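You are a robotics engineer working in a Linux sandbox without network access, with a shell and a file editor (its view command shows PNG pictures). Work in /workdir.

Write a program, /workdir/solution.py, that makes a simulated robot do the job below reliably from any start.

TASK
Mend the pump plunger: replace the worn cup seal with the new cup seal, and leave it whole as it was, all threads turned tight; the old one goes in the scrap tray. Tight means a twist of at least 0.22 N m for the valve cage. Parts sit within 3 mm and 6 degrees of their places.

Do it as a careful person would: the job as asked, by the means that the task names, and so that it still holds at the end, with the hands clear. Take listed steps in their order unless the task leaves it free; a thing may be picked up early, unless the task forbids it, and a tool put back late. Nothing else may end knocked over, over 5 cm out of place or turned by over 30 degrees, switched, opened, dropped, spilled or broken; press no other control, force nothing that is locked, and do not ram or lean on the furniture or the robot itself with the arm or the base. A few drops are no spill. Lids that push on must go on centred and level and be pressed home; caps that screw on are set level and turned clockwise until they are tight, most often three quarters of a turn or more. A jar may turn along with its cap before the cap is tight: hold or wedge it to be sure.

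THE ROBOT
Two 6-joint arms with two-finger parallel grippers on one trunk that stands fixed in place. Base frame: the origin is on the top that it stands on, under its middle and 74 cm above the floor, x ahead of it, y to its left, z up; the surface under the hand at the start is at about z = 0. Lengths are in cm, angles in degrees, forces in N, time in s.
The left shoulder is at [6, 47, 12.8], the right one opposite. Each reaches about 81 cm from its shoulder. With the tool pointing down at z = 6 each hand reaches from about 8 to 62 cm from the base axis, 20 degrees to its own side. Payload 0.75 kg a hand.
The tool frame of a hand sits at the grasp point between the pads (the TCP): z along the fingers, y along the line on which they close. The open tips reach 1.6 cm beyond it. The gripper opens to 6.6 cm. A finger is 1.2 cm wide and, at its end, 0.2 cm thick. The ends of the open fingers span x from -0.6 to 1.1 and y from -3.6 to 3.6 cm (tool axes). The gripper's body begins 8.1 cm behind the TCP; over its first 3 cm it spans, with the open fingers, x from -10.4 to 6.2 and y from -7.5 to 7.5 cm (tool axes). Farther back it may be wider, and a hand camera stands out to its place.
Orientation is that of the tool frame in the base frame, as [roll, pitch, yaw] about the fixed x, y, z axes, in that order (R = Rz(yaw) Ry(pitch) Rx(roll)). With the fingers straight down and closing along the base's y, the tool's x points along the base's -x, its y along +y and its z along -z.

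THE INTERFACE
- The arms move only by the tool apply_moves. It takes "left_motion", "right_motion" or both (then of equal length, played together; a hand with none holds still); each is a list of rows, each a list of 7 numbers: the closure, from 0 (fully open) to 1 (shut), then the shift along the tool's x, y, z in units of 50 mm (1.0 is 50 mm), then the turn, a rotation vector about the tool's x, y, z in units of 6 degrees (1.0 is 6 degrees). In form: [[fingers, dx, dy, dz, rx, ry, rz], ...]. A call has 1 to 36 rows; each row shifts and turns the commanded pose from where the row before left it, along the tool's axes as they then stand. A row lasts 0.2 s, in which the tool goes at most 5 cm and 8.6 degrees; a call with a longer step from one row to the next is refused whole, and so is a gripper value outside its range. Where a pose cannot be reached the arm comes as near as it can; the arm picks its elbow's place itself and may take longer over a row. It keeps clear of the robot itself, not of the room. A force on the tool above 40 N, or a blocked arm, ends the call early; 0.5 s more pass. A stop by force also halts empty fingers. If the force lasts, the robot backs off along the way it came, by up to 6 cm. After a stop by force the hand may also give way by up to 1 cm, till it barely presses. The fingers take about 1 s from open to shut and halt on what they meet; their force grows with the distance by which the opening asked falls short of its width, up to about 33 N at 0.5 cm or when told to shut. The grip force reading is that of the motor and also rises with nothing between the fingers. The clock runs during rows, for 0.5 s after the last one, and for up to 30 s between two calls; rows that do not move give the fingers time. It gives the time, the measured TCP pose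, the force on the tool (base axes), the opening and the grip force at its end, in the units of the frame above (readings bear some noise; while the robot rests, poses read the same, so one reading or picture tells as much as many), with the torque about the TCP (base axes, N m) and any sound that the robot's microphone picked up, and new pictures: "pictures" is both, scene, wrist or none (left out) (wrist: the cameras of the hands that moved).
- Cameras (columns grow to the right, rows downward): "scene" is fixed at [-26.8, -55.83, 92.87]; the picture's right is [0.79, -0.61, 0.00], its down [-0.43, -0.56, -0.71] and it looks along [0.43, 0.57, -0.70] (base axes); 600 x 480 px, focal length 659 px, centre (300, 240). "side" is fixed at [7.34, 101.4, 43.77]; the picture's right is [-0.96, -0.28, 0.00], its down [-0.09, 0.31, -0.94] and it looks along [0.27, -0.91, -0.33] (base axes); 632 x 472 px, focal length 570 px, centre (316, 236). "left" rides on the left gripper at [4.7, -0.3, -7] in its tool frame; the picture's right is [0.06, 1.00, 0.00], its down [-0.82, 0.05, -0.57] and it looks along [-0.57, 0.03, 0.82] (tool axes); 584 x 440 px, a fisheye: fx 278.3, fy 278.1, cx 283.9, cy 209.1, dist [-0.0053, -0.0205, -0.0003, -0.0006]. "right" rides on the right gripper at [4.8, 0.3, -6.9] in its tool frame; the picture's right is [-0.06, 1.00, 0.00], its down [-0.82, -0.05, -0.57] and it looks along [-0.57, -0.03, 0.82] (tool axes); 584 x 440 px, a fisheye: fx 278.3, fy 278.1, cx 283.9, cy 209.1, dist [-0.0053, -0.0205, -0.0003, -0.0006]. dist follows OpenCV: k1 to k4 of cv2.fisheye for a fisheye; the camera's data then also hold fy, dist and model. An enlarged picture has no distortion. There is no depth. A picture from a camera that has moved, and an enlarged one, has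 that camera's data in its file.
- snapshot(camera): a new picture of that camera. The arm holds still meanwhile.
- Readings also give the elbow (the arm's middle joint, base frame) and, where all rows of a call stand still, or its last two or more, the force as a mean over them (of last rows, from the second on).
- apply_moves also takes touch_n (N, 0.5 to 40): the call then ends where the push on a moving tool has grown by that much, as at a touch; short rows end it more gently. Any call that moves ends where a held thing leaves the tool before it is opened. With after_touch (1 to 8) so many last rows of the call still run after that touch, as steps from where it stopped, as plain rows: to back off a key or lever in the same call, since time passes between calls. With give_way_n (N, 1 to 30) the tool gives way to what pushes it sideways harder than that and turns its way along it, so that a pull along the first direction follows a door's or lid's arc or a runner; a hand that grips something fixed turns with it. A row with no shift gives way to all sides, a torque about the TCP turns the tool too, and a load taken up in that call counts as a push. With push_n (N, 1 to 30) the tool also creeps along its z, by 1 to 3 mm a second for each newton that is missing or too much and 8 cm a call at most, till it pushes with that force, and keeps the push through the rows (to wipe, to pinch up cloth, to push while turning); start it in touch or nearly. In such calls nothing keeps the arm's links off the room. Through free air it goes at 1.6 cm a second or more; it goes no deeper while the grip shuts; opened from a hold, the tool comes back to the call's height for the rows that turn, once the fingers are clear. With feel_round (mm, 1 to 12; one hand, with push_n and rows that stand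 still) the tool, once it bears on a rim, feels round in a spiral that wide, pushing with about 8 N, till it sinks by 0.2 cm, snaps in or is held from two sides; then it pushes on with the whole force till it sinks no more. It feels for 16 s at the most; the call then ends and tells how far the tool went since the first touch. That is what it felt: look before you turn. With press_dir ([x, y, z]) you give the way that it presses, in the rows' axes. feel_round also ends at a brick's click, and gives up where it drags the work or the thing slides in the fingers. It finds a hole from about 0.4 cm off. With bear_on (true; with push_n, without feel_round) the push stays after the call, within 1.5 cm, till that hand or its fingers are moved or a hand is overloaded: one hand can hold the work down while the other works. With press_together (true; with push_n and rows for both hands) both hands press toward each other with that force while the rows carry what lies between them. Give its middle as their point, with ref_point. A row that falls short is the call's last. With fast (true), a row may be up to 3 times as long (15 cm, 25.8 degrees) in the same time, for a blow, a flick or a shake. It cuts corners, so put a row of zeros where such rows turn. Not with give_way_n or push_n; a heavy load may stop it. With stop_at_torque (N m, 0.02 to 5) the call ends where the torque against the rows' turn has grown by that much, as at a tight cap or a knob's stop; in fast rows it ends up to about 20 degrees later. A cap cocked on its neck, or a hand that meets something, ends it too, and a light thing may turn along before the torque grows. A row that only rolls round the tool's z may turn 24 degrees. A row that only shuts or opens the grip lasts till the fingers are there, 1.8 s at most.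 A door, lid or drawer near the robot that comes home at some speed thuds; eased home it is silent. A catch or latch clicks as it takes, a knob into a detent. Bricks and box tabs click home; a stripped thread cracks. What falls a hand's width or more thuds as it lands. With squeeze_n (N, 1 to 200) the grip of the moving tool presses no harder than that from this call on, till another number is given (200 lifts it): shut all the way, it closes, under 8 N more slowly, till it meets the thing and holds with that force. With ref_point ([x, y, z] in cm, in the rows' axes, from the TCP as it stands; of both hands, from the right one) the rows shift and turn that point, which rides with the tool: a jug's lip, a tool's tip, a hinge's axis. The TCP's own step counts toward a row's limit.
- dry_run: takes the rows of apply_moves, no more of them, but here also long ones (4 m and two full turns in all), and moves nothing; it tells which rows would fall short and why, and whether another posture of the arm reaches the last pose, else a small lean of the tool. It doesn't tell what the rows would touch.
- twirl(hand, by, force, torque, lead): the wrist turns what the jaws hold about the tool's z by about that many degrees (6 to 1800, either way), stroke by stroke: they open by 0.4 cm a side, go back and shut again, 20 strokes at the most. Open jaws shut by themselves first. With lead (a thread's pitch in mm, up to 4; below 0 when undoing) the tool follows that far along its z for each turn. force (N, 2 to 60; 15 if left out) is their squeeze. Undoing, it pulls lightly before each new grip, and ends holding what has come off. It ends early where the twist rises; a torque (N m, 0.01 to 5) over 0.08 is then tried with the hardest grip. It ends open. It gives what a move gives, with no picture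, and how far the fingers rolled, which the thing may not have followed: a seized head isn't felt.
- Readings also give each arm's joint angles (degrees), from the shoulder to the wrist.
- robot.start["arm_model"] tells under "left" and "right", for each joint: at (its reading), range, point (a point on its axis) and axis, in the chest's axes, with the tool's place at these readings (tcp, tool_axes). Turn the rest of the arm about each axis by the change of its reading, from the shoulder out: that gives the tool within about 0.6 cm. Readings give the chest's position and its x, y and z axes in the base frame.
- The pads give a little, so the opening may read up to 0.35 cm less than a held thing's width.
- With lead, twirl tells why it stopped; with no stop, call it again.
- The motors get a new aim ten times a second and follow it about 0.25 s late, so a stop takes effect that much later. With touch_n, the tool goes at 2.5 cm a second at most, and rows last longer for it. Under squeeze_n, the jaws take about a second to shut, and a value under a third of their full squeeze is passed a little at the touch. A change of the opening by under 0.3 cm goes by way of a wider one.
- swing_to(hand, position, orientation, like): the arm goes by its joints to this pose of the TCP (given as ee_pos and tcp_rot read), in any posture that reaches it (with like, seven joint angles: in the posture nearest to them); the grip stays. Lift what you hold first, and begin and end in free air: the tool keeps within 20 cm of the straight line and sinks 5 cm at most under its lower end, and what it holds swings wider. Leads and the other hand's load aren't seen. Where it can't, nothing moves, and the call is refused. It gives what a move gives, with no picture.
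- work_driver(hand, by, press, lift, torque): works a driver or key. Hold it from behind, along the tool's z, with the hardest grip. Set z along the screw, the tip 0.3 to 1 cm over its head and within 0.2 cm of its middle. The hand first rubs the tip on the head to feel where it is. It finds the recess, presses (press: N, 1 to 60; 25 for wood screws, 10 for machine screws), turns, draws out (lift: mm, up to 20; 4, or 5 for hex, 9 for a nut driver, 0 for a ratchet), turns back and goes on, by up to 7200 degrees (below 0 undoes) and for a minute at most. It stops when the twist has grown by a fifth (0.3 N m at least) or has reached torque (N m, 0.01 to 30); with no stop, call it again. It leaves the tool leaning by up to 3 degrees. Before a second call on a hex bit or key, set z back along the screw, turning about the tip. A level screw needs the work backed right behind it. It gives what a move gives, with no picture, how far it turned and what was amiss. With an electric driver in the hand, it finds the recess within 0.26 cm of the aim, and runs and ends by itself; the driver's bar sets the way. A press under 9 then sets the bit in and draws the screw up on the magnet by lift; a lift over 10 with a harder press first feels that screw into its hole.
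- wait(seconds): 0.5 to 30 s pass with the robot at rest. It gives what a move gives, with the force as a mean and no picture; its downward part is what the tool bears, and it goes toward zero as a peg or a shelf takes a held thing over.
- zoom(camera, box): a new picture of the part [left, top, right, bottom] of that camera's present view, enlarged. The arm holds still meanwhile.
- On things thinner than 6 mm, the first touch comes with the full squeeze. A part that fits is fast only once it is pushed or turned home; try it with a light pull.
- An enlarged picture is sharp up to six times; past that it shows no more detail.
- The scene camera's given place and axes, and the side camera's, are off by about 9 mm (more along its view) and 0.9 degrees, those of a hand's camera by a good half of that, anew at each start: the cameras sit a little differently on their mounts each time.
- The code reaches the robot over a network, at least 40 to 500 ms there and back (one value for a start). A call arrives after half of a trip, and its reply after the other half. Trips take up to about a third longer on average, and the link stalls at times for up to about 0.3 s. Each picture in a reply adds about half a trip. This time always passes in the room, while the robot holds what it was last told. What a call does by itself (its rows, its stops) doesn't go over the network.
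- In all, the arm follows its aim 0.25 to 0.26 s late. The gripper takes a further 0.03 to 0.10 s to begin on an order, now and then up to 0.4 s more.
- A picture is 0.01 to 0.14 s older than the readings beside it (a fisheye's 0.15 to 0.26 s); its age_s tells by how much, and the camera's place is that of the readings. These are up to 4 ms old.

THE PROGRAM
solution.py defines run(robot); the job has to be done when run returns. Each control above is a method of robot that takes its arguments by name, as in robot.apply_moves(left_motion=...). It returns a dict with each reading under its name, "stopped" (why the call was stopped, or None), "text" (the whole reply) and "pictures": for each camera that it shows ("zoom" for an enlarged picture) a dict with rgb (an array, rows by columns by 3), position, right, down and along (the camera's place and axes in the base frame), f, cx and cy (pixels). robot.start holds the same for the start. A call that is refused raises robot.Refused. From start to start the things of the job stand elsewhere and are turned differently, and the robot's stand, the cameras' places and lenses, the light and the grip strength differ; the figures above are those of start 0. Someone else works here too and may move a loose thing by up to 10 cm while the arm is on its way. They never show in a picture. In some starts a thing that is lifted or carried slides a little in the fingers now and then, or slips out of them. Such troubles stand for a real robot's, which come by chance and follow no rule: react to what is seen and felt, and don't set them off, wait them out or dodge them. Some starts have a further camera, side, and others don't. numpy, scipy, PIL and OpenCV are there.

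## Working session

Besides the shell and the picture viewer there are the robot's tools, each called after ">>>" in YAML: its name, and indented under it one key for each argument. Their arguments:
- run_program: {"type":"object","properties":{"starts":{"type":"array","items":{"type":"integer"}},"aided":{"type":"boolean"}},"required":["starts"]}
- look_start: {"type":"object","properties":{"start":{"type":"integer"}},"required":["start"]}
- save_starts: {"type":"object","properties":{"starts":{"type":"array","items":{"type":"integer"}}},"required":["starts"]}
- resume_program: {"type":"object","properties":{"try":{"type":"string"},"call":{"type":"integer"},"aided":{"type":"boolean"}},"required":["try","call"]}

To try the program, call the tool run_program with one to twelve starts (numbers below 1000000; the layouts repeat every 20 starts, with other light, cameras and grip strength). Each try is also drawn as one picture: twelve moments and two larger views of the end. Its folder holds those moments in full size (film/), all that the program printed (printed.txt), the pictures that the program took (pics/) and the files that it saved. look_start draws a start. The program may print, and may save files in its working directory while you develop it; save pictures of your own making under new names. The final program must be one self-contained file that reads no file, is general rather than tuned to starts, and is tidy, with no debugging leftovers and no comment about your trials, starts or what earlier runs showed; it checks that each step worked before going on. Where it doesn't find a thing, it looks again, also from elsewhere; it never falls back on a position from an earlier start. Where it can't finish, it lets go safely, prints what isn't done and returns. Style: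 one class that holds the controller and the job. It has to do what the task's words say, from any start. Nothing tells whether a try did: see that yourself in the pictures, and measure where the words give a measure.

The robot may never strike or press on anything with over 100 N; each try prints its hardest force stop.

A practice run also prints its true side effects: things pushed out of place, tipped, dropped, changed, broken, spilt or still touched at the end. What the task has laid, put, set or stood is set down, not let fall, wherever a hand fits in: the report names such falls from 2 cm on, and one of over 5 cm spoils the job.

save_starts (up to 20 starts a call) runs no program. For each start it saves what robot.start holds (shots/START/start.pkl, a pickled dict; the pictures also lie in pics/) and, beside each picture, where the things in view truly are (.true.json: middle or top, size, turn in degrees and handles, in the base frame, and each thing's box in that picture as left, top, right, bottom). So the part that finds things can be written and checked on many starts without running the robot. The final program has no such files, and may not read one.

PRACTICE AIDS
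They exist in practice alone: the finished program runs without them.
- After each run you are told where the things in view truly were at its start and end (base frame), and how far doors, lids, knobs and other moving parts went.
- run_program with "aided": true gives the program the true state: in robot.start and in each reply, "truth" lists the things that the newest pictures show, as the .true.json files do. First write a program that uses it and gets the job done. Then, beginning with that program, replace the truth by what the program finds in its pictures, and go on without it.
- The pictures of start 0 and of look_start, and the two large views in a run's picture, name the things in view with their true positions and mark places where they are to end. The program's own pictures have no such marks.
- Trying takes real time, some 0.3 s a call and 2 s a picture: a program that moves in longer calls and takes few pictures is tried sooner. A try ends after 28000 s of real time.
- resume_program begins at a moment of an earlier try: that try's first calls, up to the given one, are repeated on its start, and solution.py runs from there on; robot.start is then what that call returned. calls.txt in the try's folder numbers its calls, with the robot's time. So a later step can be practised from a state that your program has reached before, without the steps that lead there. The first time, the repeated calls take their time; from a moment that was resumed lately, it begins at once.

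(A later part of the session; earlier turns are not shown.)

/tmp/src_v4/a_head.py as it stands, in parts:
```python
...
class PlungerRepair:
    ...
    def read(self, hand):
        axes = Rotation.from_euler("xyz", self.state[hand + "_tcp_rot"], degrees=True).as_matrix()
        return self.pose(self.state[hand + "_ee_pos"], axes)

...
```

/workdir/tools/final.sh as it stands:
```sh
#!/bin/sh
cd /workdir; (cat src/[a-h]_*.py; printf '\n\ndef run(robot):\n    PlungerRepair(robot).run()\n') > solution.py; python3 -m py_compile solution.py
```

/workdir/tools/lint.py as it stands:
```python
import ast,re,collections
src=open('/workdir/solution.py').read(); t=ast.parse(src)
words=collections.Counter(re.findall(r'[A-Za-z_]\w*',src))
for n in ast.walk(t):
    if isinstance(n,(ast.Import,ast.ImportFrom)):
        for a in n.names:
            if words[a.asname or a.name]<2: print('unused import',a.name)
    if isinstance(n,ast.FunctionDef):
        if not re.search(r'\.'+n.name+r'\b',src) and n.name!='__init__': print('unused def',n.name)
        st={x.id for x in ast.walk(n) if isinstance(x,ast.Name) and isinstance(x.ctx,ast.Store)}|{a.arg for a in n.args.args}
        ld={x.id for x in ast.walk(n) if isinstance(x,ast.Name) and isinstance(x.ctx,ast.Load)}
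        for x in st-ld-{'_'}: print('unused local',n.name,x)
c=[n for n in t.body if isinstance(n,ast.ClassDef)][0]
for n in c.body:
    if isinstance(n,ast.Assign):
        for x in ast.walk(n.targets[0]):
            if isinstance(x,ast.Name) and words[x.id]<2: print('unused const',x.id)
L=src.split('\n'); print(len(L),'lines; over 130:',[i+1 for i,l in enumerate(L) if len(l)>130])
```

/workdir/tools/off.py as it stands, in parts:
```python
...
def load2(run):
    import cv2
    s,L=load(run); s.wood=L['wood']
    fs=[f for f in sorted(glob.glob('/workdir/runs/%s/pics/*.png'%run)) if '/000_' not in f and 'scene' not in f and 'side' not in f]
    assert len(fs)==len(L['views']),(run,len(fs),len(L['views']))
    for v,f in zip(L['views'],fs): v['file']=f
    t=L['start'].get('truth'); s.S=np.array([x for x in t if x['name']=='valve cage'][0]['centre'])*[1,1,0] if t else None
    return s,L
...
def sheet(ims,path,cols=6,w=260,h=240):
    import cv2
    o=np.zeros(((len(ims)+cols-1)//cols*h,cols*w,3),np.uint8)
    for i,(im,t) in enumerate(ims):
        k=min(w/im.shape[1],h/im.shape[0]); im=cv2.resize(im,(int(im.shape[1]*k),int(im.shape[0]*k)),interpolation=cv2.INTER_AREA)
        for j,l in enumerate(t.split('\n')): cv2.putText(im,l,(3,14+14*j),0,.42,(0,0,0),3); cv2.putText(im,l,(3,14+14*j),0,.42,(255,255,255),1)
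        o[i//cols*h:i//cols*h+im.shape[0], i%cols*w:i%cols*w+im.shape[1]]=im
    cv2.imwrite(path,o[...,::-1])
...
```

View /tmp/a.png

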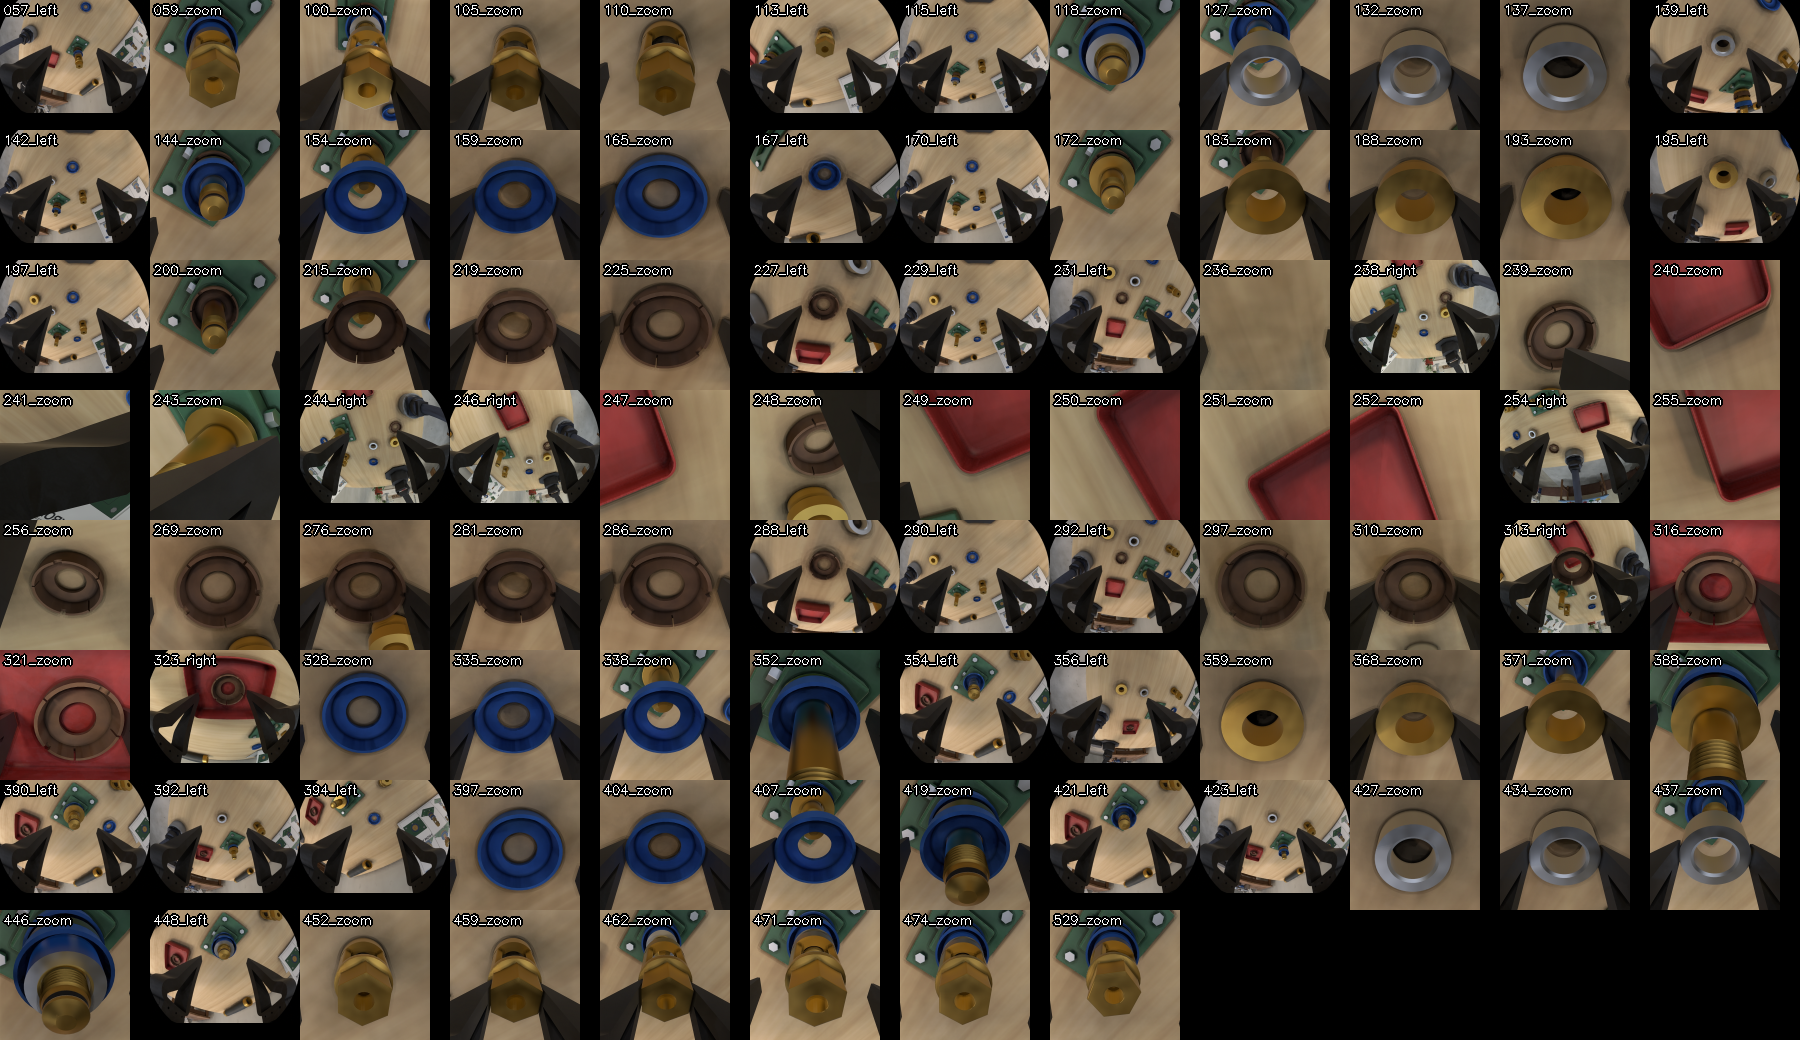

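View /workdir/runs/023_start65/film.png

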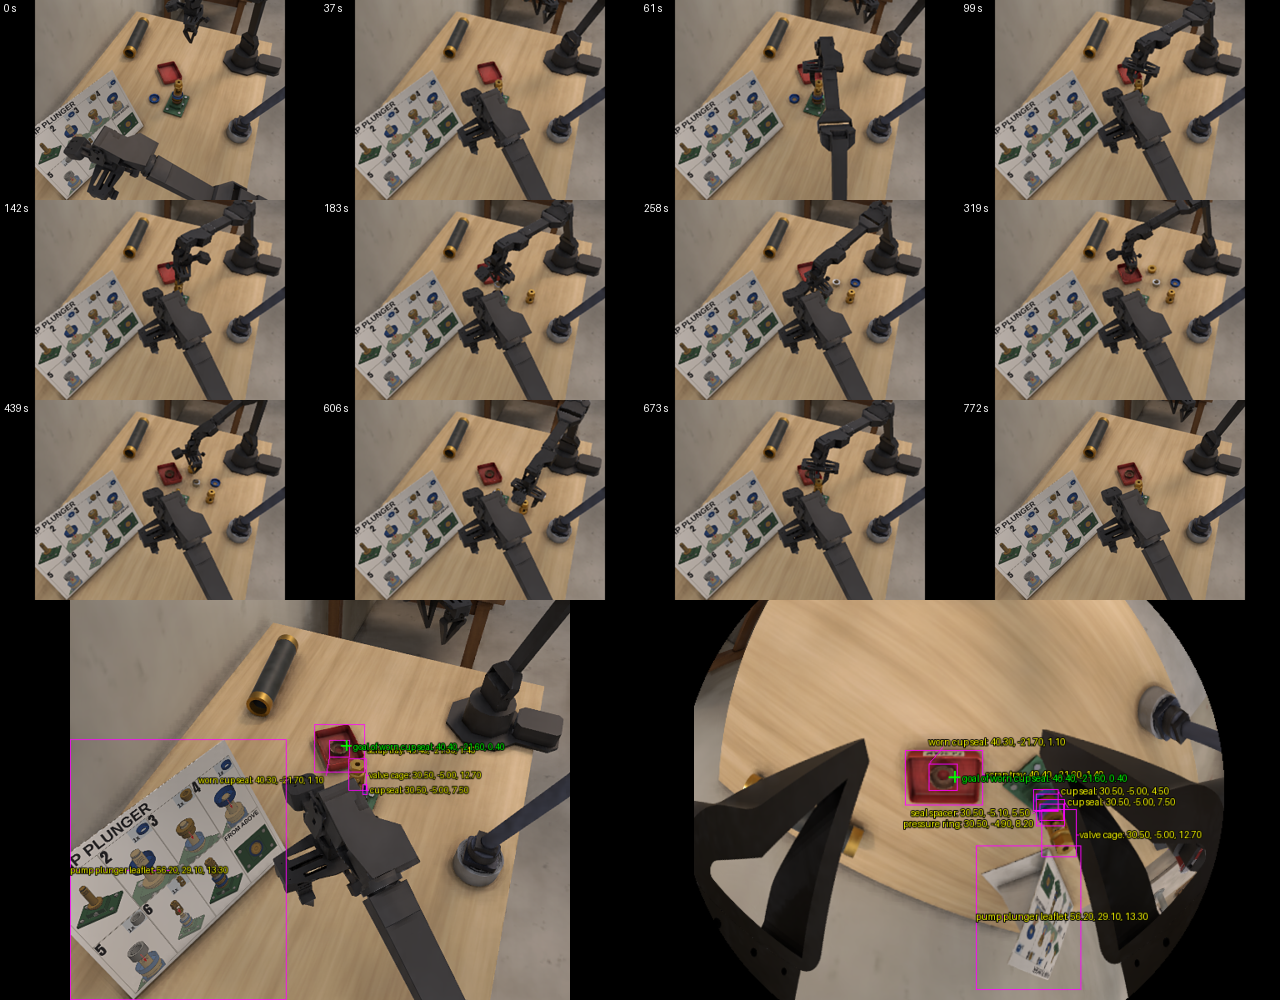

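```bash
cd /workdir && python3 - <<'E'
import re
for st in range(60,70):
    c=[l.split() for l in open('runs/023_start%d/calls.txt'%st)]
    s=''.join({'apply_moves':'.','wait':'w','zoom':'Z','snapshot':'S'}.get(x[-1],'?') for x in c)
    print(st,[(p.count('w'),p) for p in re.split('[ZS]',s) if p.count('w')>=4])
E
```

```text
60 [(5, '.....w.....w....w....w....w...'), (9, '.....w......w......w......w......w......w..w.w.w...')]
61 [(5, '.....w......w....w.....w.......w...'), (9, '.....w....w....w.....w......w....w..w.w.w...')]
62 [(5, '.....w.....w.....w......w......w...'), (11, '.....w....w......w......w....w......w..w.w.w.w.w...')]
63 [(5, '.....w.....w....w....w.....w...'), (8, '......w......w.......w.....w.......w....w..w.w...')]
64 [(5, '.....w....w....w....w......w...'), (8, '.....w....w....w....w....w....w..w.w...')]
65 [(5, '.....w.....w....w....w....w...'), (11, '......w.......w......w......w......w......w........w..w.w.w.w...')]
66 [(5, '.....w.....w......w....w......w...'), (9, '.....w.....w......w.....w.....w.....w..w.w.w...')]
67 [(5, '.....w....w......w....w....w...'), (8, '.....w....w....w......w.....w....w..w.w...')]
68 [(5, '.....w....w....w.....w....w...'), (9, '.....w......w....w.....w.......w....w..w.w.w...')]
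69 [(5, '.....w.....w....w......w......w...'), (9, '.....w....w......w....w....w........w..w.w.w...')]
```

>>> run_program:
  starts: [70,71,72,73,74,75,76,77,78,79]

```text
start 70: the program ran to its end; ended at 624 s after 408 calls; force stops 0; side effects: none; picture: runs/024_start70/film.png
truly, at the start (base frame, cm): cup seal middle [18.0, 14.9, 0.7], turned 107.0 degrees; seal spacer middle [25.5, 5.0, 5.5], turned -90.0 degrees; cup seal middle [25.5, 5.0, 7.5], turned -90.0 degrees; pressure ring middle [25.5, 5.0, 8.2], turned -90.0 degrees; valve cage middle [25.5, 5.0, 12.7], turned -90.0 degrees; worn cup seal middle [25.5, 5.0, 4.5], turned -90.0 degrees; scrap top [26.5, -19.3, 0.4], turned -121.0 degrees; scrap tray middle [26.5, -19.3, 1.4], turned -121.0 degrees; pump plunger leaflet middle [58.9, 36.5, 13.3], turned -91.0 degrees
truly, at the end (base frame, cm): cup seal middle [25.5, 5.0, 4.5], turned 134.0 degrees; seal spacer middle [25.6, 5.0, 5.5], turned -96.0 degrees; cup seal middle [25.5, 4.9, 7.5], turned -96.0 degrees; pressure ring middle [25.6, 4.9, 8.2], turned -96.0 degrees; valve cage middle [25.5, 5.0, 12.7], turned 127.0 degrees; worn cup seal middle [26.5, -19.2, 1.1], turned 173.0 degrees; scrap top [26.5, -19.3, 0.4], turned -121.0 degrees; scrap tray middle [26.5, -19.3, 1.4], turned -121.0 degrees; pump plunger leaflet middle [58.9, 36.5, 13.3], turned -91.0 degrees
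The valve cage stands against a twist of 0.49 N m, as read at the wrist.
The plunger is whole and tight with its new seal; the worn one lies in the scrap tray.

start 71: the program ran to its end; ended at 792 s after 499 calls; force stops 0; side effects: none; picture: runs/024_start71/film.png
truly, at the start (base frame, cm): cup seal middle [18.1, 11.7, 0.7], turned -177.0 degrees; seal spacer middle [20.5, -5.0, 5.5], turned -90.0 degrees; cup seal middle [20.5, -5.0, 7.5], turned -90.0 degrees; pressure ring middle [20.5, -5.0, 8.2], turned -90.0 degrees; valve cage middle [20.5, -5.0, 12.7], turned -90.0 degrees; worn cup seal middle [20.5, -5.0, 4.5], turned -90.0 degrees; scrap top [27.2, -23.2, 0.4], turned -101.0 degrees; scrap tray middle [27.2, -23.2, 1.4], turned -101.0 degrees; pump plunger leaflet middle [43.0, 20.3, 13.3], turned -94.0 degrees
truly, at the end (base frame, cm): cup seal middle [20.5, -5.1, 4.5], turned 123.0 degrees; seal spacer middle [20.5, -5.1, 5.5], turned -95.0 degrees; cup seal middle [20.5, -5.1, 7.5], turned -95.0 degrees; pressure ring middle [20.6, -5.0, 8.2], turned -95.0 degrees; valve cage middle [20.5, -5.0, 12.7], turned 144.0 degrees; worn cup seal middle [27.3, -23.2, 1.1], turned -143.0 degrees; scrap top [27.2, -23.2, 0.4], turned -101.0 degrees; scrap tray middle [27.2, -23.2, 1.4], turned -101.0 degrees; pump plunger leaflet middle [43.0, 20.3, 13.3], turned -94.0 degrees
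The valve cage stands against a twist of 0.52 N m, as read at the wrist.
The plunger is whole and tight with its new seal; the worn one lies in the scrap tray.

start 72: the program ran to its end; ended at 810 s after 424 calls; force stops 0; side effects: none; picture: runs/024_start72/film.png
truly, at the start (base frame, cm): cup seal middle [18.7, 24.0, 0.7], turned 11.0 degrees; seal spacer middle [20.5, 10.0, 5.5], turned -90.0 degrees; cup seal middle [20.5, 10.0, 7.5], turned -90.0 degrees; pressure ring middle [20.5, 10.0, 8.2], turned -90.0 degrees; valve cage middle [20.5, 10.0, 12.7], turned -90.0 degrees; worn cup seal middle [20.5, 10.0, 4.5], turned -90.0 degrees; scrap top [31.6, -8.8, 0.4], turned -99.0 degrees; pump plunger leaflet middle [41.9, 27.3, 13.3], turned -90.0 degrees; scrap tray middle [31.6, -8.8, 1.4], turned -99.0 degrees
truly, at the end (base frame, cm): cup seal middle [20.5, 10.0, 4.5], turned 4.0 degrees; seal spacer middle [20.4, 10.0, 5.5], turned -85.0 degrees; cup seal middle [20.4, 10.0, 7.5], turned 64.0 degrees; pressure ring middle [20.5, 9.9, 8.2], turned -86.0 degrees; valve cage middle [20.5, 10.0, 12.7], turned 124.0 degrees; worn cup seal middle [31.5, -9.8, 1.1], turned -32.0 degrees; scrap top [31.6, -9.3, 0.4], turned -98.0 degrees; pump plunger leaflet middle [41.9, 27.3, 13.3], turned -90.0 degrees; scrap tray middle [31.6, -9.3, 1.4], turned -98.0 degrees
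The valve cage stands against a twist of 0.58 N m, as read at the wrist.
The plunger is whole and tight with its new seal; the worn one lies in the scrap tray.

start 73: the program ran to its end; ended at 609 s after 435 calls; force stops 0; side effects: none; picture: runs/024_start73/film.png
truly, at the start (base frame, cm): cup seal middle [10.0, 17.3, 0.7], turned 78.0 degrees; seal spacer middle [30.5, -5.0, 5.5], turned -90.0 degrees; cup seal middle [30.5, -5.0, 7.5], turned -90.0 degrees; pressure ring middle [30.5, -5.0, 8.2], turned -90.0 degrees; valve cage middle [30.5, -5.0, 12.7], turned -90.0 degrees; worn cup seal middle [30.5, -5.0, 4.5], turned -90.0 degrees; scrap top [42.8, -13.4, 0.4], turned -120.0 degrees; scrap tray middle [42.8, -13.4, 1.4], turned -120.0 degrees; pump plunger leaflet middle [59.9, 29.8, 13.3], turned -92.0 degrees
truly, at the end (base frame, cm): cup seal middle [30.6, -5.0, 4.5], turned 67.0 degrees; seal spacer middle [30.6, -5.0, 5.5], turned -93.0 degrees; cup seal middle [30.5, -5.0, 7.5], turned -93.0 degrees; pressure ring middle [30.5, -4.9, 8.2], turned -95.0 degrees; valve cage middle [30.5, -5.0, 12.7], turned 132.0 degrees; worn cup seal middle [43.0, -13.5, 1.1], turned -153.0 degrees; scrap top [42.9, -13.3, 0.4], turned -120.0 degrees; scrap tray middle [42.9, -13.3, 1.4], turned -120.0 degrees
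The valve cage stands against a twist of 0.52 N m, as read at the wrist.
The plunger is whole and tight with its new seal; the worn one lies in the scrap tray.

start 74: the program ran to its end; ended at 791 s after 411 calls; force stops 0; side effects: none; picture: runs/024_start74/film.png
truly, at the start (base frame, cm): cup seal middle [16.9, 17.2, 0.7], turned -124.0 degrees; seal spacer middle [20.5, 0.0, 5.5], turned -90.0 degrees; cup seal middle [20.5, 0.0, 7.5], turned -90.0 degrees; pressure ring middle [20.5, 0.0, 8.2], turned -90.0 degrees; valve cage middle [20.5, 0.0, 12.7], turned -90.0 degrees; worn cup seal middle [20.5, 0.0, 4.5], turned -90.0 degrees; scrap top [14.2, -17.6, 0.4], turned -51.0 degrees; scrap tray middle [14.2, -17.6, 1.4], turned -51.0 degrees; pump plunger leaflet middle [54.8, 33.0, 13.3], turned -73.0 degrees
truly, at the end (base frame, cm): cup seal middle [20.5, 0.0, 4.5], turned -106.0 degrees; seal spacer middle [20.5, 0.0, 5.5], turned -92.0 degrees; cup seal middle [20.5, 0.0, 7.5], turned -92.0 degrees; pressure ring middle [20.4, 0.0, 8.2], turned -92.0 degrees; valve cage middle [20.5, 0.0, 12.7], turned 130.0 degrees; worn cup seal middle [14.2, -17.4, 1.1], turned -103.0 degrees; scrap top [14.2, -17.6, 0.4], turned -51.0 degrees; scrap tray middle [14.2, -17.6, 1.4], turned -51.0 degrees; pump plunger leaflet middle [54.8, 33.0, 13.3], turned -73.0 degrees
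The valve cage stands against a twist of 0.44 N m, as read at the wrist.
The plunger is whole and tight with its new seal; the worn one lies in the scrap tray.

start 75: the program ran to its end; ended at 746 s after 423 calls; force stops 0; side effects: none; picture: runs/024_start75/film.png
truly, at the start (base frame, cm): cup seal middle [26.5, 24.6, 0.7], turned 20.0 degrees; seal spacer middle [25.5, 0.0, 5.5], turned -90.0 degrees; cup seal middle [25.5, 0.0, 7.5], turned -90.0 degrees; pressure ring middle [25.5, 0.0, 8.2], turned -90.0 degrees; valve cage middle [25.5, 0.0, 12.7], turned -90.0 degrees; worn cup seal middle [25.5, 0.0, 4.5], turned -90.0 degrees; scrap top [36.3, -21.1, 0.4], turned -65.0 degrees; scrap tray middle [36.3, -21.1, 1.4], turned -65.0 degrees; pump plunger leaflet middle [52.3, 19.2, 13.3], turned -75.0 degrees
truly, at the end (base frame, cm): cup seal middle [25.5, 0.0, 4.5], turned -26.0 degrees; seal spacer middle [25.5, -0.1, 5.5], turned -98.0 degrees; cup seal middle [25.5, -0.1, 7.5], turned -99.0 degrees; pressure ring middle [25.5, -0.1, 8.2], turned -88.0 degrees; valve cage middle [25.5, 0.0, 12.7], turned 50.0 degrees; worn cup seal middle [36.3, -21.2, 1.1], turned -116.0 degrees; scrap top [36.4, -21.0, 0.4], turned -65.0 degrees; scrap tray middle [36.4, -21.0, 1.4], turned -65.0 degrees; pump plunger leaflet middle [52.3, 19.2, 13.3], turned -75.0 degrees
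The valve cage stands against a twist of 0.64 N m, as read at the wrist.
The plunger is whole and tight with its new seal; the worn one lies in the scrap tray.

start 76: the program ran to its end; ended at 651 s after 418 calls; force stops 0; side effects: none; picture: runs/024_start76/film.png
truly, at the start (base frame, cm): cup seal middle [16.5, 20.0, 0.7], turned -112.0 degrees; seal spacer middle [25.5, 5.0, 5.5], turned -90.0 degrees; cup seal middle [25.5, 5.0, 7.5], turned -90.0 degrees; pressure ring middle [25.5, 5.0, 8.2], turned -90.0 degrees; valve cage middle [25.5, 5.0, 12.7], turned -90.0 degrees; worn cup seal middle [25.5, 5.0, 4.5], turned -90.0 degrees; scrap top [25.8, -20.1, 0.4], turned -75.0 degrees; scrap tray middle [25.8, -20.1, 1.4], turned -75.0 degrees
truly, at the end (base frame, cm): cup seal middle [25.4, 5.0, 4.5], turned -102.0 degrees; seal spacer middle [25.4, 5.0, 5.5], turned -96.0 degrees; cup seal middle [25.4, 5.0, 7.5], turned -98.0 degrees; pressure ring middle [25.5, 4.9, 8.2], turned -99.0 degrees; valve cage middle [25.5, 5.0, 12.7], turned 129.0 degrees; worn cup seal middle [26.1, -20.2, 1.1], turned -142.0 degrees; scrap top [25.9, -20.0, 0.4], turned -76.0 degrees; scrap tray middle [25.9, -20.0, 1.4], turned -76.0 degrees; pump plunger leaflet middle [58.9, 36.0, 13.3], turned -89.0 degrees
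The valve cage stands against a twist of 0.44 N m, as read at the wrist.
The plunger is whole and tight with its new seal; the worn one lies in the scrap tray.

start 77: the program ran to its end; ended at 837 s after 470 calls; force stops 0; side effects: none; picture: runs/024_start77/film.png
truly, at the start (base frame, cm): cup seal middle [40.5, -3.6, 0.7], turned 92.0 degrees; seal spacer middle [30.5, 5.0, 5.5], turned -90.0 degrees; cup seal middle [30.5, 5.0, 7.5], turned -90.0 degrees; pressure ring middle [30.5, 5.0, 8.2], turned -90.0 degrees; valve cage middle [30.5, 5.0, 12.7], turned -90.0 degrees; worn cup seal middle [30.5, 5.0, 4.5], turned -90.0 degrees; scrap top [30.5, -20.3, 0.4], turned -110.0 degrees; scrap tray middle [30.5, -20.3, 1.4], turned -110.0 degrees
truly, at the end (base frame, cm): cup seal middle [30.5, 5.0, 4.5], turned 121.0 degrees; seal spacer middle [30.4, 5.0, 5.5], turned -89.0 degrees; cup seal middle [30.5, 5.0, 7.5], turned -91.0 degrees; pressure ring middle [30.4, 5.0, 8.2], turned -89.0 degrees; valve cage middle [30.5, 5.0, 12.7], turned -106.0 degrees; worn cup seal middle [30.4, -20.9, 1.1], turned -177.0 degrees; scrap top [30.4, -20.9, 0.4], turned -110.0 degrees; scrap tray middle [30.4, -20.9, 1.4], turned -110.0 degrees
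The valve cage stands against a twist of 0.52 N m, as read at the wrist.
The plunger is whole and tight with its new seal; the worn one lies in the scrap tray.

start 78: the program ran to its end; ended at 622 s after 423 calls; force stops 0; side effects: none; picture: runs/024_start78/film.png
truly, at the start (base frame, cm): cup seal middle [45.8, 12.6, 0.7], turned -156.0 degrees; seal spacer middle [30.5, 10.0, 5.5], turned -90.0 degrees; cup seal middle [30.5, 10.0, 7.5], turned -90.0 degrees; pressure ring middle [30.5, 10.0, 8.2], turned -90.0 degrees; valve cage middle [30.5, 10.0, 12.7], turned -90.0 degrees; worn cup seal middle [30.5, 10.0, 4.5], turned -90.0 degrees; scrap top [22.9, -15.5, 0.4], turned -65.0 degrees; scrap tray middle [22.9, -15.5, 1.4], turned -65.0 degrees
truly, at the end (base frame, cm): cup seal middle [30.4, 10.0, 4.5], turned -172.0 degrees; seal spacer middle [30.5, 10.0, 5.5], turned -75.0 degrees; cup seal middle [30.5, 10.0, 7.5], turned -88.0 degrees; pressure ring middle [30.4, 9.9, 8.2], turned -85.0 degrees; valve cage middle [30.5, 10.0, 12.7], turned 138.0 degrees; worn cup seal middle [22.9, -15.6, 1.1], turned -133.0 degrees; scrap top [22.9, -15.5, 0.4], turned -65.0 degrees; scrap tray middle [22.9, -15.5, 1.4], turned -65.0 degrees
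The valve cage stands against a twist of 0.46 N m, as read at the wrist.
The plunger is whole and tight with its new seal; the worn one lies in the scrap tray.

start 79: the program ran to its end; ended at 662 s after 434 calls; force stops 0; side effects: none; picture: runs/024_start79/film.png
truly, at the start (base frame, cm): cup seal middle [22.8, 23.8, 0.7], turned 106.0 degrees; seal spacer middle [20.5, 5.0, 5.5], turned -90.0 degrees; cup seal middle [20.5, 5.0, 7.5], turned -90.0 degrees; pressure ring middle [20.5, 5.0, 8.2], turned -90.0 degrees; valve cage middle [20.5, 5.0, 12.7], turned -90.0 degrees; worn cup seal middle [20.5, 5.0, 4.5], turned -90.0 degrees; scrap top [12.9, -11.3, 0.4], turned -122.0 degrees; pump plunger leaflet middle [51.8, 22.7, 13.3], turned -77.0 degrees; pump cylinder middle [58.0, -31.0, 3.4], turned -82.0 degrees
truly, at the end (base frame, cm): cup seal middle [20.5, 5.0, 4.5], turned 96.0 degrees; seal spacer middle [20.5, 5.0, 5.5], turned -92.0 degrees; cup seal middle [20.5, 5.0, 7.5], turned -87.0 degrees; pressure ring middle [20.5, 5.0, 8.2], turned -88.0 degrees; valve cage middle [20.5, 5.0, 12.7], turned 124.0 degrees; worn cup seal middle [12.8, -11.9, 1.1], turned -11.0 degrees; scrap top [12.6, -11.6, 0.4], turned -122.0 degrees; scrap tray middle [12.6, -11.6, 1.4], turned -122.0 degrees; pump plunger leaflet middle [51.8, 22.7, 13.3], turned -77.0 degrees
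The valve cage stands against a twist of 0.44 N m, as read at the wrist.
The plunger is whole and tight with its new seal; the worn one lies in the scrap tray.
```

```bash
cd /workdir && python3 - <<'E'
import re,glob
for st in [65]+list(range(70,80)):
    c=[l.split() for l in open(glob.glob('runs/02[34]_start%d/calls.txt'%st)[0])]
    s=''.join({'apply_moves':'.','wait':'w','zoom':'Z','snapshot':'S'}.get(x[-1],'?') for x in c)
    print(st,'last wait',c[s.rindex('w')][0],[(p.count('w'),p) for p in re.split('[ZS]',s) if p.count('w')>=4])
E
cat > solution.py <<'E'
def run(robot):
    s = robot.start
    h = min(("left", "right"), key=lambda h: s[h + "_opening"])
    print(h, 'start', s[h + "_moment"][2], s[h + "_joint angles"][6], s[h + "_opening"], s[h + "_ee_pos"])
    g, out = 1 - 2.3 / 6.6, []
    for step in [1.5] * 22 + [10] * 4:
        robot.apply_moves(**{h + "_motion": [[g, 0, 0, 0, 0, 0, -step / 6]]})
        s = robot.wait(seconds=.6)
        out.append('%.0f:%.2f' % (s[h + "_joint angles"][6], s[h + "_moment"][2]))
    print(' '.join(out))
E
```

```text
65 last wait 431 [(5, '.....w.....w....w....w....w...'), (11, '......w.......w......w......w......w......w........w..w.w.w.w...')]
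70 last wait 400 [(5, '.....w....w.....w....w.....w...'), (9, '.....w....w......w....w.....w....w..w.w.w...')]
71 last wait 491 [(5, '.....w.....w....w.....w....w...'), (9, '.....w......w......w......w......w......w..w.w.w...')]
72 last wait 416 [(5, '.....w.....w....w.....w......w...'), (10, '.....w....w....w....w....w....w..w.w.w.w...')]
73 last wait 427 [(5, '......w....w....w.....w....w...'), (10, '....w.......w......w......w......w......w..w.w.w.w...')]
74 last wait 403 [(5, '.....w.....w....w.....w....w...'), (9, '......w.....w.....w....w......w......w..w.w.w...')]
75 last wait 415 [(5, '.....w....w....w....w.....w...'), (11, '.....w......w.....w......w.....w.....w.....w..w.w.w.w...')]
76 last wait 410 [(5, '.....w.....w.....w.....w......w...'), (9, '.....w.....w.......w......w......w......w..w.w.w...')]
77 last wait 462 [(5, '.....w....w....w....w....w...'), (10, '......w.......w......w......w......w......w.....w..w.w.w...')]
78 last wait 415 [(5, '.....w.....w.....w.....w......w...'), (9, '.....w....w.......w.....w....w.....w..w.w.w...')]
79 last wait 426 [(5, '.....w....w.....w....w.......w...'), (7, '.........w.....w.....w......w.....w..w.w...')]
```

>>> resume_program:
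  try: "023_start65"
  call: 431

```text
start 65: the program ran to its end; ended at 823 s after 52 calls; force stops 0; side effects: pp cage is still touched; picture: runs/025_start65/film.png
truly, at the start (base frame, cm): cup seal middle [41.6, -3.8, 0.7], turned 123.0 degrees; seal spacer middle [30.5, -5.0, 5.5], turned -90.0 degrees; cup seal middle [30.5, -5.0, 7.5], turned -90.0 degrees; pressure ring middle [30.5, -5.0, 8.2], turned -90.0 degrees; valve cage middle [30.5, -5.0, 12.7], turned -90.0 degrees; worn cup seal middle [30.5, -5.0, 4.5], turned -90.0 degrees; scrap top [40.6, -22.3, 0.4], turned -51.0 degrees; scrap tray middle [40.6, -22.3, 1.4], turned -51.0 degrees; pump plunger leaflet middle [56.2, 29.1, 13.3], turned -109.0 degrees
truly, at the end (base frame, cm): cup seal middle [30.5, -5.0, 4.5], turned 139.0 degrees; seal spacer middle [30.5, -5.1, 5.5], turned -85.0 degrees; cup seal middle [30.5, -5.0, 7.5], turned -87.0 degrees; pressure ring middle [30.5, -4.9, 8.2], turned -79.0 degrees; valve cage middle [30.5, -5.0, 12.8], turned 104.0 degrees; worn cup seal middle [40.3, -21.7, 1.1], turned -118.0 degrees; scrap top [40.4, -21.6, 0.4], turned -51.0 degrees; scrap tray middle [40.4, -21.6, 1.4], turned -51.0 degrees; pump plunger leaflet middle [56.2, 29.1, 13.3], turned -109.0 degrees
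right start 0.5 -2.0 2.92 [30.7, -4.72, 16.29]
-2:0.08 -2:-0.14 -3:-0.24 -4:-0.31 -6:-0.43 -7:-0.39 -9:-0.35 -10:-0.29 -12:-0.21 -14:-0.19 -16:-0.15 -17:-0.15 -19:-0.12 -20:-0.10 -22:-0.09 -24:-0.10 -25:-0.06 -27:-0.11 -28:-0.09 -29:-0.07 -31:-0.05 -32:-0.08 -42:-0.06 -52:-0.03 -62:-0.05 -72:-0.08
```

>>> resume_program:
  try: "024_start75"
  call: 415

```text
start 75: the program ran to its end; ended at 796 s after 52 calls; force stops 0; side effects: pp cage is still touched; picture: runs/026_start75/film.png
truly, at the start (base frame, cm): cup seal middle [26.5, 24.6, 0.7], turned 20.0 degrees; seal spacer middle [25.5, 0.0, 5.5], turned -90.0 degrees; cup seal middle [25.5, 0.0, 7.5], turned -90.0 degrees; pressure ring middle [25.5, 0.0, 8.2], turned -90.0 degrees; valve cage middle [25.5, 0.0, 12.7], turned -90.0 degrees; worn cup seal middle [25.5, 0.0, 4.5], turned -90.0 degrees; scrap top [36.3, -21.1, 0.4], turned -65.0 degrees; scrap tray middle [36.3, -21.1, 1.4], turned -65.0 degrees; pump plunger leaflet middle [52.3, 19.2, 13.3], turned -75.0 degrees
truly, at the end (base frame, cm): cup seal middle [25.5, 0.0, 4.5], turned -23.0 degrees; seal spacer middle [25.5, -0.1, 5.5], turned -91.0 degrees; cup seal middle [25.5, -0.1, 7.5], turned -89.0 degrees; pressure ring middle [25.5, -0.1, 8.2], turned -74.0 degrees; valve cage middle [25.5, 0.0, 12.8], turned 119.0 degrees; worn cup seal middle [36.3, -21.2, 1.1], turned -116.0 degrees; scrap top [36.4, -21.0, 0.4], turned -65.0 degrees; scrap tray middle [36.4, -21.0, 1.4], turned -65.0 degrees; pump plunger leaflet middle [52.3, 19.2, 13.3], turned -75.0 degrees
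right start 0.58 -13.6 2.89 [25.74, 0.19, 16.07]
-13:0.14 -14:-0.16 -15:-0.29 -16:-0.34 -17:-0.42 -19:-0.40 -20:-0.41 -22:-0.36 -24:-0.30 -25:-0.18 -27:-0.13 -28:-0.17 -30:-0.16 -32:-0.12 -33:-0.10 -35:-0.11 -37:-0.08 -38:-0.07 -40:-0.15 -41:-0.08 -42:-0.12 -44:-0.11 -54:-0.03 -64:-0.05 -74:-0.05 -84:-0.09
```

>>> resume_program:
  try: "024_start77"
  call: 462

```text
start 77: the program ran to its end; ended at 883 s after 52 calls; force stops 0; side effects: pp cage is still touched; picture: runs/027_start77/film.png
truly, at the start (base frame, cm): cup seal middle [40.5, -3.6, 0.7], turned 92.0 degrees; seal spacer middle [30.5, 5.0, 5.5], turned -90.0 degrees; cup seal middle [30.5, 5.0, 7.5], turned -90.0 degrees; pressure ring middle [30.5, 5.0, 8.2], turned -90.0 degrees; valve cage middle [30.5, 5.0, 12.7], turned -90.0 degrees; worn cup seal middle [30.5, 5.0, 4.5], turned -90.0 degrees; scrap top [30.5, -20.3, 0.4], turned -110.0 degrees; scrap tray middle [30.5, -20.3, 1.4], turned -110.0 degrees
truly, at the end (base frame, cm): cup seal middle [30.5, 5.0, 4.5], turned 124.0 degrees; seal spacer middle [30.4, 5.0, 5.5], turned -83.0 degrees; cup seal middle [30.5, 5.0, 7.5], turned -82.0 degrees; pressure ring middle [30.4, 5.0, 8.2], turned -76.0 degrees; valve cage middle [30.5, 5.0, 12.8], turned -36.0 degrees; worn cup seal middle [30.4, -20.9, 1.1], turned -177.0 degrees; scrap top [30.4, -20.9, 0.4], turned -110.0 degrees; scrap tray middle [30.4, -20.9, 1.4], turned -110.0 degrees; pump plunger leaflet middle [64.9, 24.2, 13.3], turned -104.0 degrees
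left start 0.58 -131.8 2.92 [30.52, 4.07, 16.06]
-132:0.18 -132:-0.15 -131:-0.30 -129:-0.36 -128:-0.39 -126:-0.33 -124:-0.34 -123:-0.31 -121:-0.18 -120:-0.17 -118:-0.12 -116:-0.14 -115:-0.10 -113:-0.06 -112:-0.08 -110:-0.10 -109:-0.05 -108:-0.09 -106:-0.03 -104:0.00 -102:-0.14 -101:-0.04 -91:0.00 -81:-0.06 -72:-0.07 -61:-0.08
```

>>> resume_program:
  try: "024_start79"
  call: 426

```text
start 79: the program ran to its end; ended at 700 s after 52 calls; force stops 0; side effects: pp cage is still touched; picture: runs/028_start79/film.png
truly, at the start (base frame, cm): cup seal middle [22.8, 23.8, 0.7], turned 106.0 degrees; seal spacer middle [20.5, 5.0, 5.5], turned -90.0 degrees; cup seal middle [20.5, 5.0, 7.5], turned -90.0 degrees; pressure ring middle [20.5, 5.0, 8.2], turned -90.0 degrees; valve cage middle [20.5, 5.0, 12.7], turned -90.0 degrees; worn cup seal middle [20.5, 5.0, 4.5], turned -90.0 degrees; scrap top [12.9, -11.3, 0.4], turned -122.0 degrees; pump plunger leaflet middle [51.8, 22.7, 13.3], turned -77.0 degrees; pump cylinder middle [58.0, -31.0, 3.4], turned -82.0 degrees
truly, at the end (base frame, cm): cup seal middle [20.5, 5.0, 4.5], turned 98.0 degrees; seal spacer middle [20.6, 5.0, 5.5], turned -87.0 degrees; cup seal middle [20.5, 5.0, 7.5], turned -80.0 degrees; pressure ring middle [20.5, 5.0, 8.2], turned -78.0 degrees; valve cage middle [20.5, 5.0, 12.8], turned -166.0 degrees; worn cup seal middle [12.8, -11.9, 1.1], turned -11.0 degrees; scrap top [12.6, -11.6, 0.4], turned -122.0 degrees; scrap tray middle [12.6, -11.6, 1.4], turned -122.0 degrees; pump plunger leaflet middle [51.8, 22.7, 13.3], turned -77.0 degrees
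left start 0.42 -138.3 2.91 [20.86, 5.24, 16.22]
-138:0.07 -138:-0.14 -137:-0.25 -135:-0.32 -134:-0.34 -132:-0.24 -131:-0.25 -129:-0.19 -127:-0.16 -126:-0.15 -124:-0.14 -123:-0.11 -121:-0.11 -120:-0.11 -118:-0.12 -116:-0.06 -115:-0.10 -114:-0.08 -112:-0.07 -111:-0.05 -109:-0.10 -108:-0.07 -98:-0.07 -88:-0.07 -78:-0.06 -68:-0.07
```

```bash
cd /workdir && tools/final.sh && cmp solution.py /tmp/solution_023.py && cmp solution.py runs/024_start79/solution.py && echo final restored; python3 - <<'E'
import sys; sys.path.insert(0,'/workdir/tools')
from off import *
import cv2
ims=[]
for r in ('024_start71','024_start77','023_start67'):
    fs=[f for f in sorted(glob.glob('runs/%s/pics/*zoom.png'%r)) if int(f.split('/')[-1][:3])>95]
    ims+=[(cv2.imread(f)[...,::-1].copy(),r[-2:]+':'+f.split('/')[-1][:3]) for f in fs]
    ims+=[(np.zeros((9,9,3),np.uint8),'')]*(-len(ims)%16)
sheet(ims,'/tmp/a.png',16,105,100)
E
```

```text
final restored
```

View /tmp/a.png

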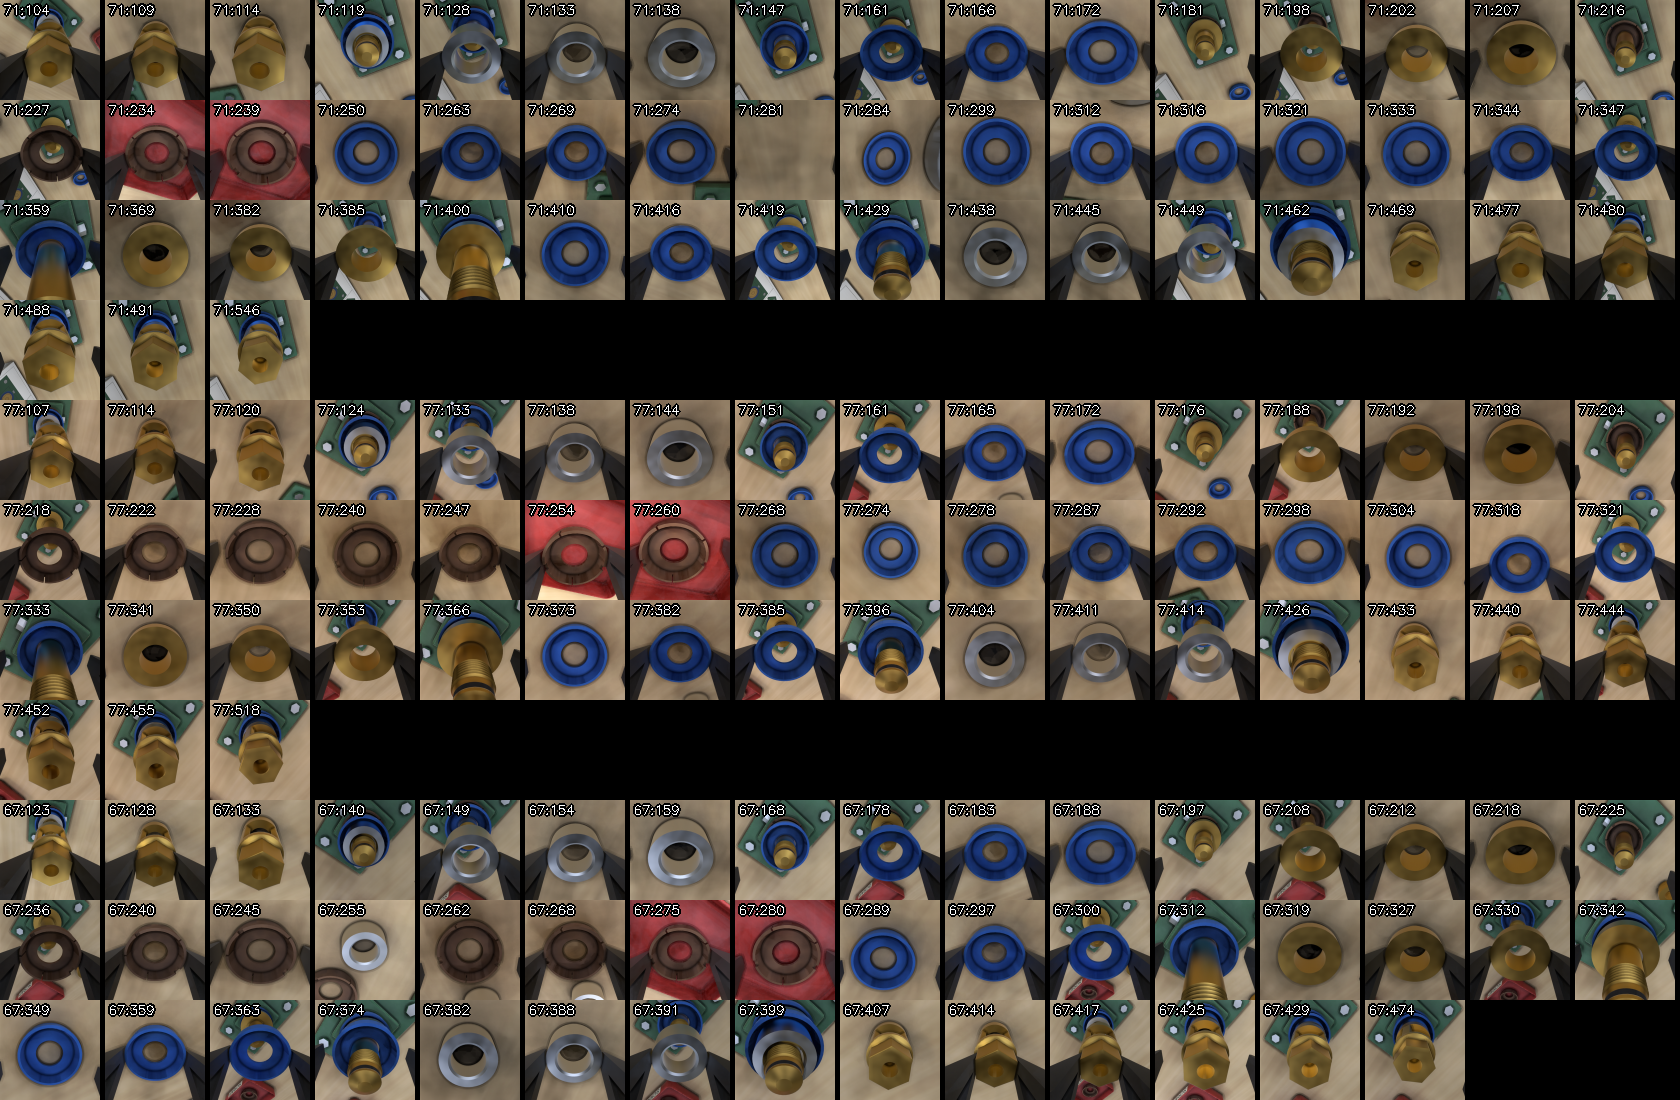

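```bash
cd /workdir && python3 - <<'E'
import re,glob
for st in range(60,80):
    d=glob.glob('runs/02[34]_start%d'%st)[0]
    c=[l.split() for l in open(d+'/calls.txt')]
    s=''.join({'apply_moves':'.','wait':'w','zoom':'Z','snapshot':'S'}.get(x[-1],'?') for x in c)
    s=s[s.index('w'):]
    m=[s[max(k.start()-14,0):k.end()] for k in re.finditer('SZ',s)]
    if m or 'slipped' in open(d+'/printed.txt').read(): print(st,m,'slipped' in open(d+'/printed.txt').read())
E
grep -n "open(\|pickle\|truth\|print(" solution.py | cut -c1-150; tail -4 solution.py; python3 tools/lint.py; cmp solution.py runs/023_start60/solution.py && echo same-as-tried
```

```text
60 ['..Z.S.S.S...Z.SZ', '.S...Z.SZZZZS.SZ', 'ZZZZS.SZZZZZZ.SZ'] False
62 ['.....Z.S.S..Z.SZ'] False
65 ['..Z.S.S..Z....SZ', '.....Z.S.S..Z.SZ'] False
67 ['.Zw...Z.S.S.S.SZ'] False
68 ['...Z.S.S.S..Z.SZ'] False
71 ['.Zw...Z.S...Z.SZ'] False
73 ['w...Z.S.S...Z.SZ'] False
75 ['.....Z.S.S..Z.SZ'] False
77 ['..Z.S.S..Z....SZ'] False
78 ['.....Z.S.S..Z.SZ'] False
437:    def footprint(self, view, colour, box, least=.42):
607:        guess = self.footprint(view, "green", self.PLATE)
795:        found = self.footprint(view, "red", self.TRAY, least)
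1009:                    print(f"The {name} does not show where it lay.")
1289:                print(f"The valve cage stands against a twist of {felt:.2f} N m, as read at the wrist.")
1334:                print(f"The {name} slipped out of the fingers.")
1372:                print(f"The {hand} hand could not be cleared: {trouble}.")
1377:            print("The plunger is whole and tight with its new seal; the worn one lies in the scrap tray.")
1379:            print(f"The plunger is not mended. Stopped while {self.doing}: {trouble}.")


def run(robot):
    PlungerRepair(robot).run()
unused def axes
unused def outline
1385 lines; over 130: []
same-as-tried
```

```bash
cd /workdir && python3 - <<'E'
import sys,re; sys.path.insert(0,'/workdir/tools')
from off import *
import cv2
ims=[]
for st in (62,65,68,73,75,78):
    d=glob.glob('runs/02[34]_start%d'%st)[0]
    s=''.join({'apply_moves':'.','wait':'w','zoom':'Z','snapshot':'S'}.get(l.split()[-1],'?') for l in open(d+'/calls.txt') if l[0].isdigit())
    fs=[f for f in sorted(glob.glob(d+'/pics/*.png')) if '/000_' not in f]
    assert len(fs)==s.count('Z')+s.count('S')
    for k in re.finditer('SZ',s):
        if k.start()>s.index('w'):
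            i=len(re.sub('[^SZ]','',s[:k.start()]))
            ims+=[(cv2.imread(f)[...,::-1].copy(),'%d:'%st+f.split('/')[-1][:3]) for f in fs[i-2:i+2]]
sheet(ims,'/tmp/a.png',8,210,165)
E
```

```text
(no output)
```

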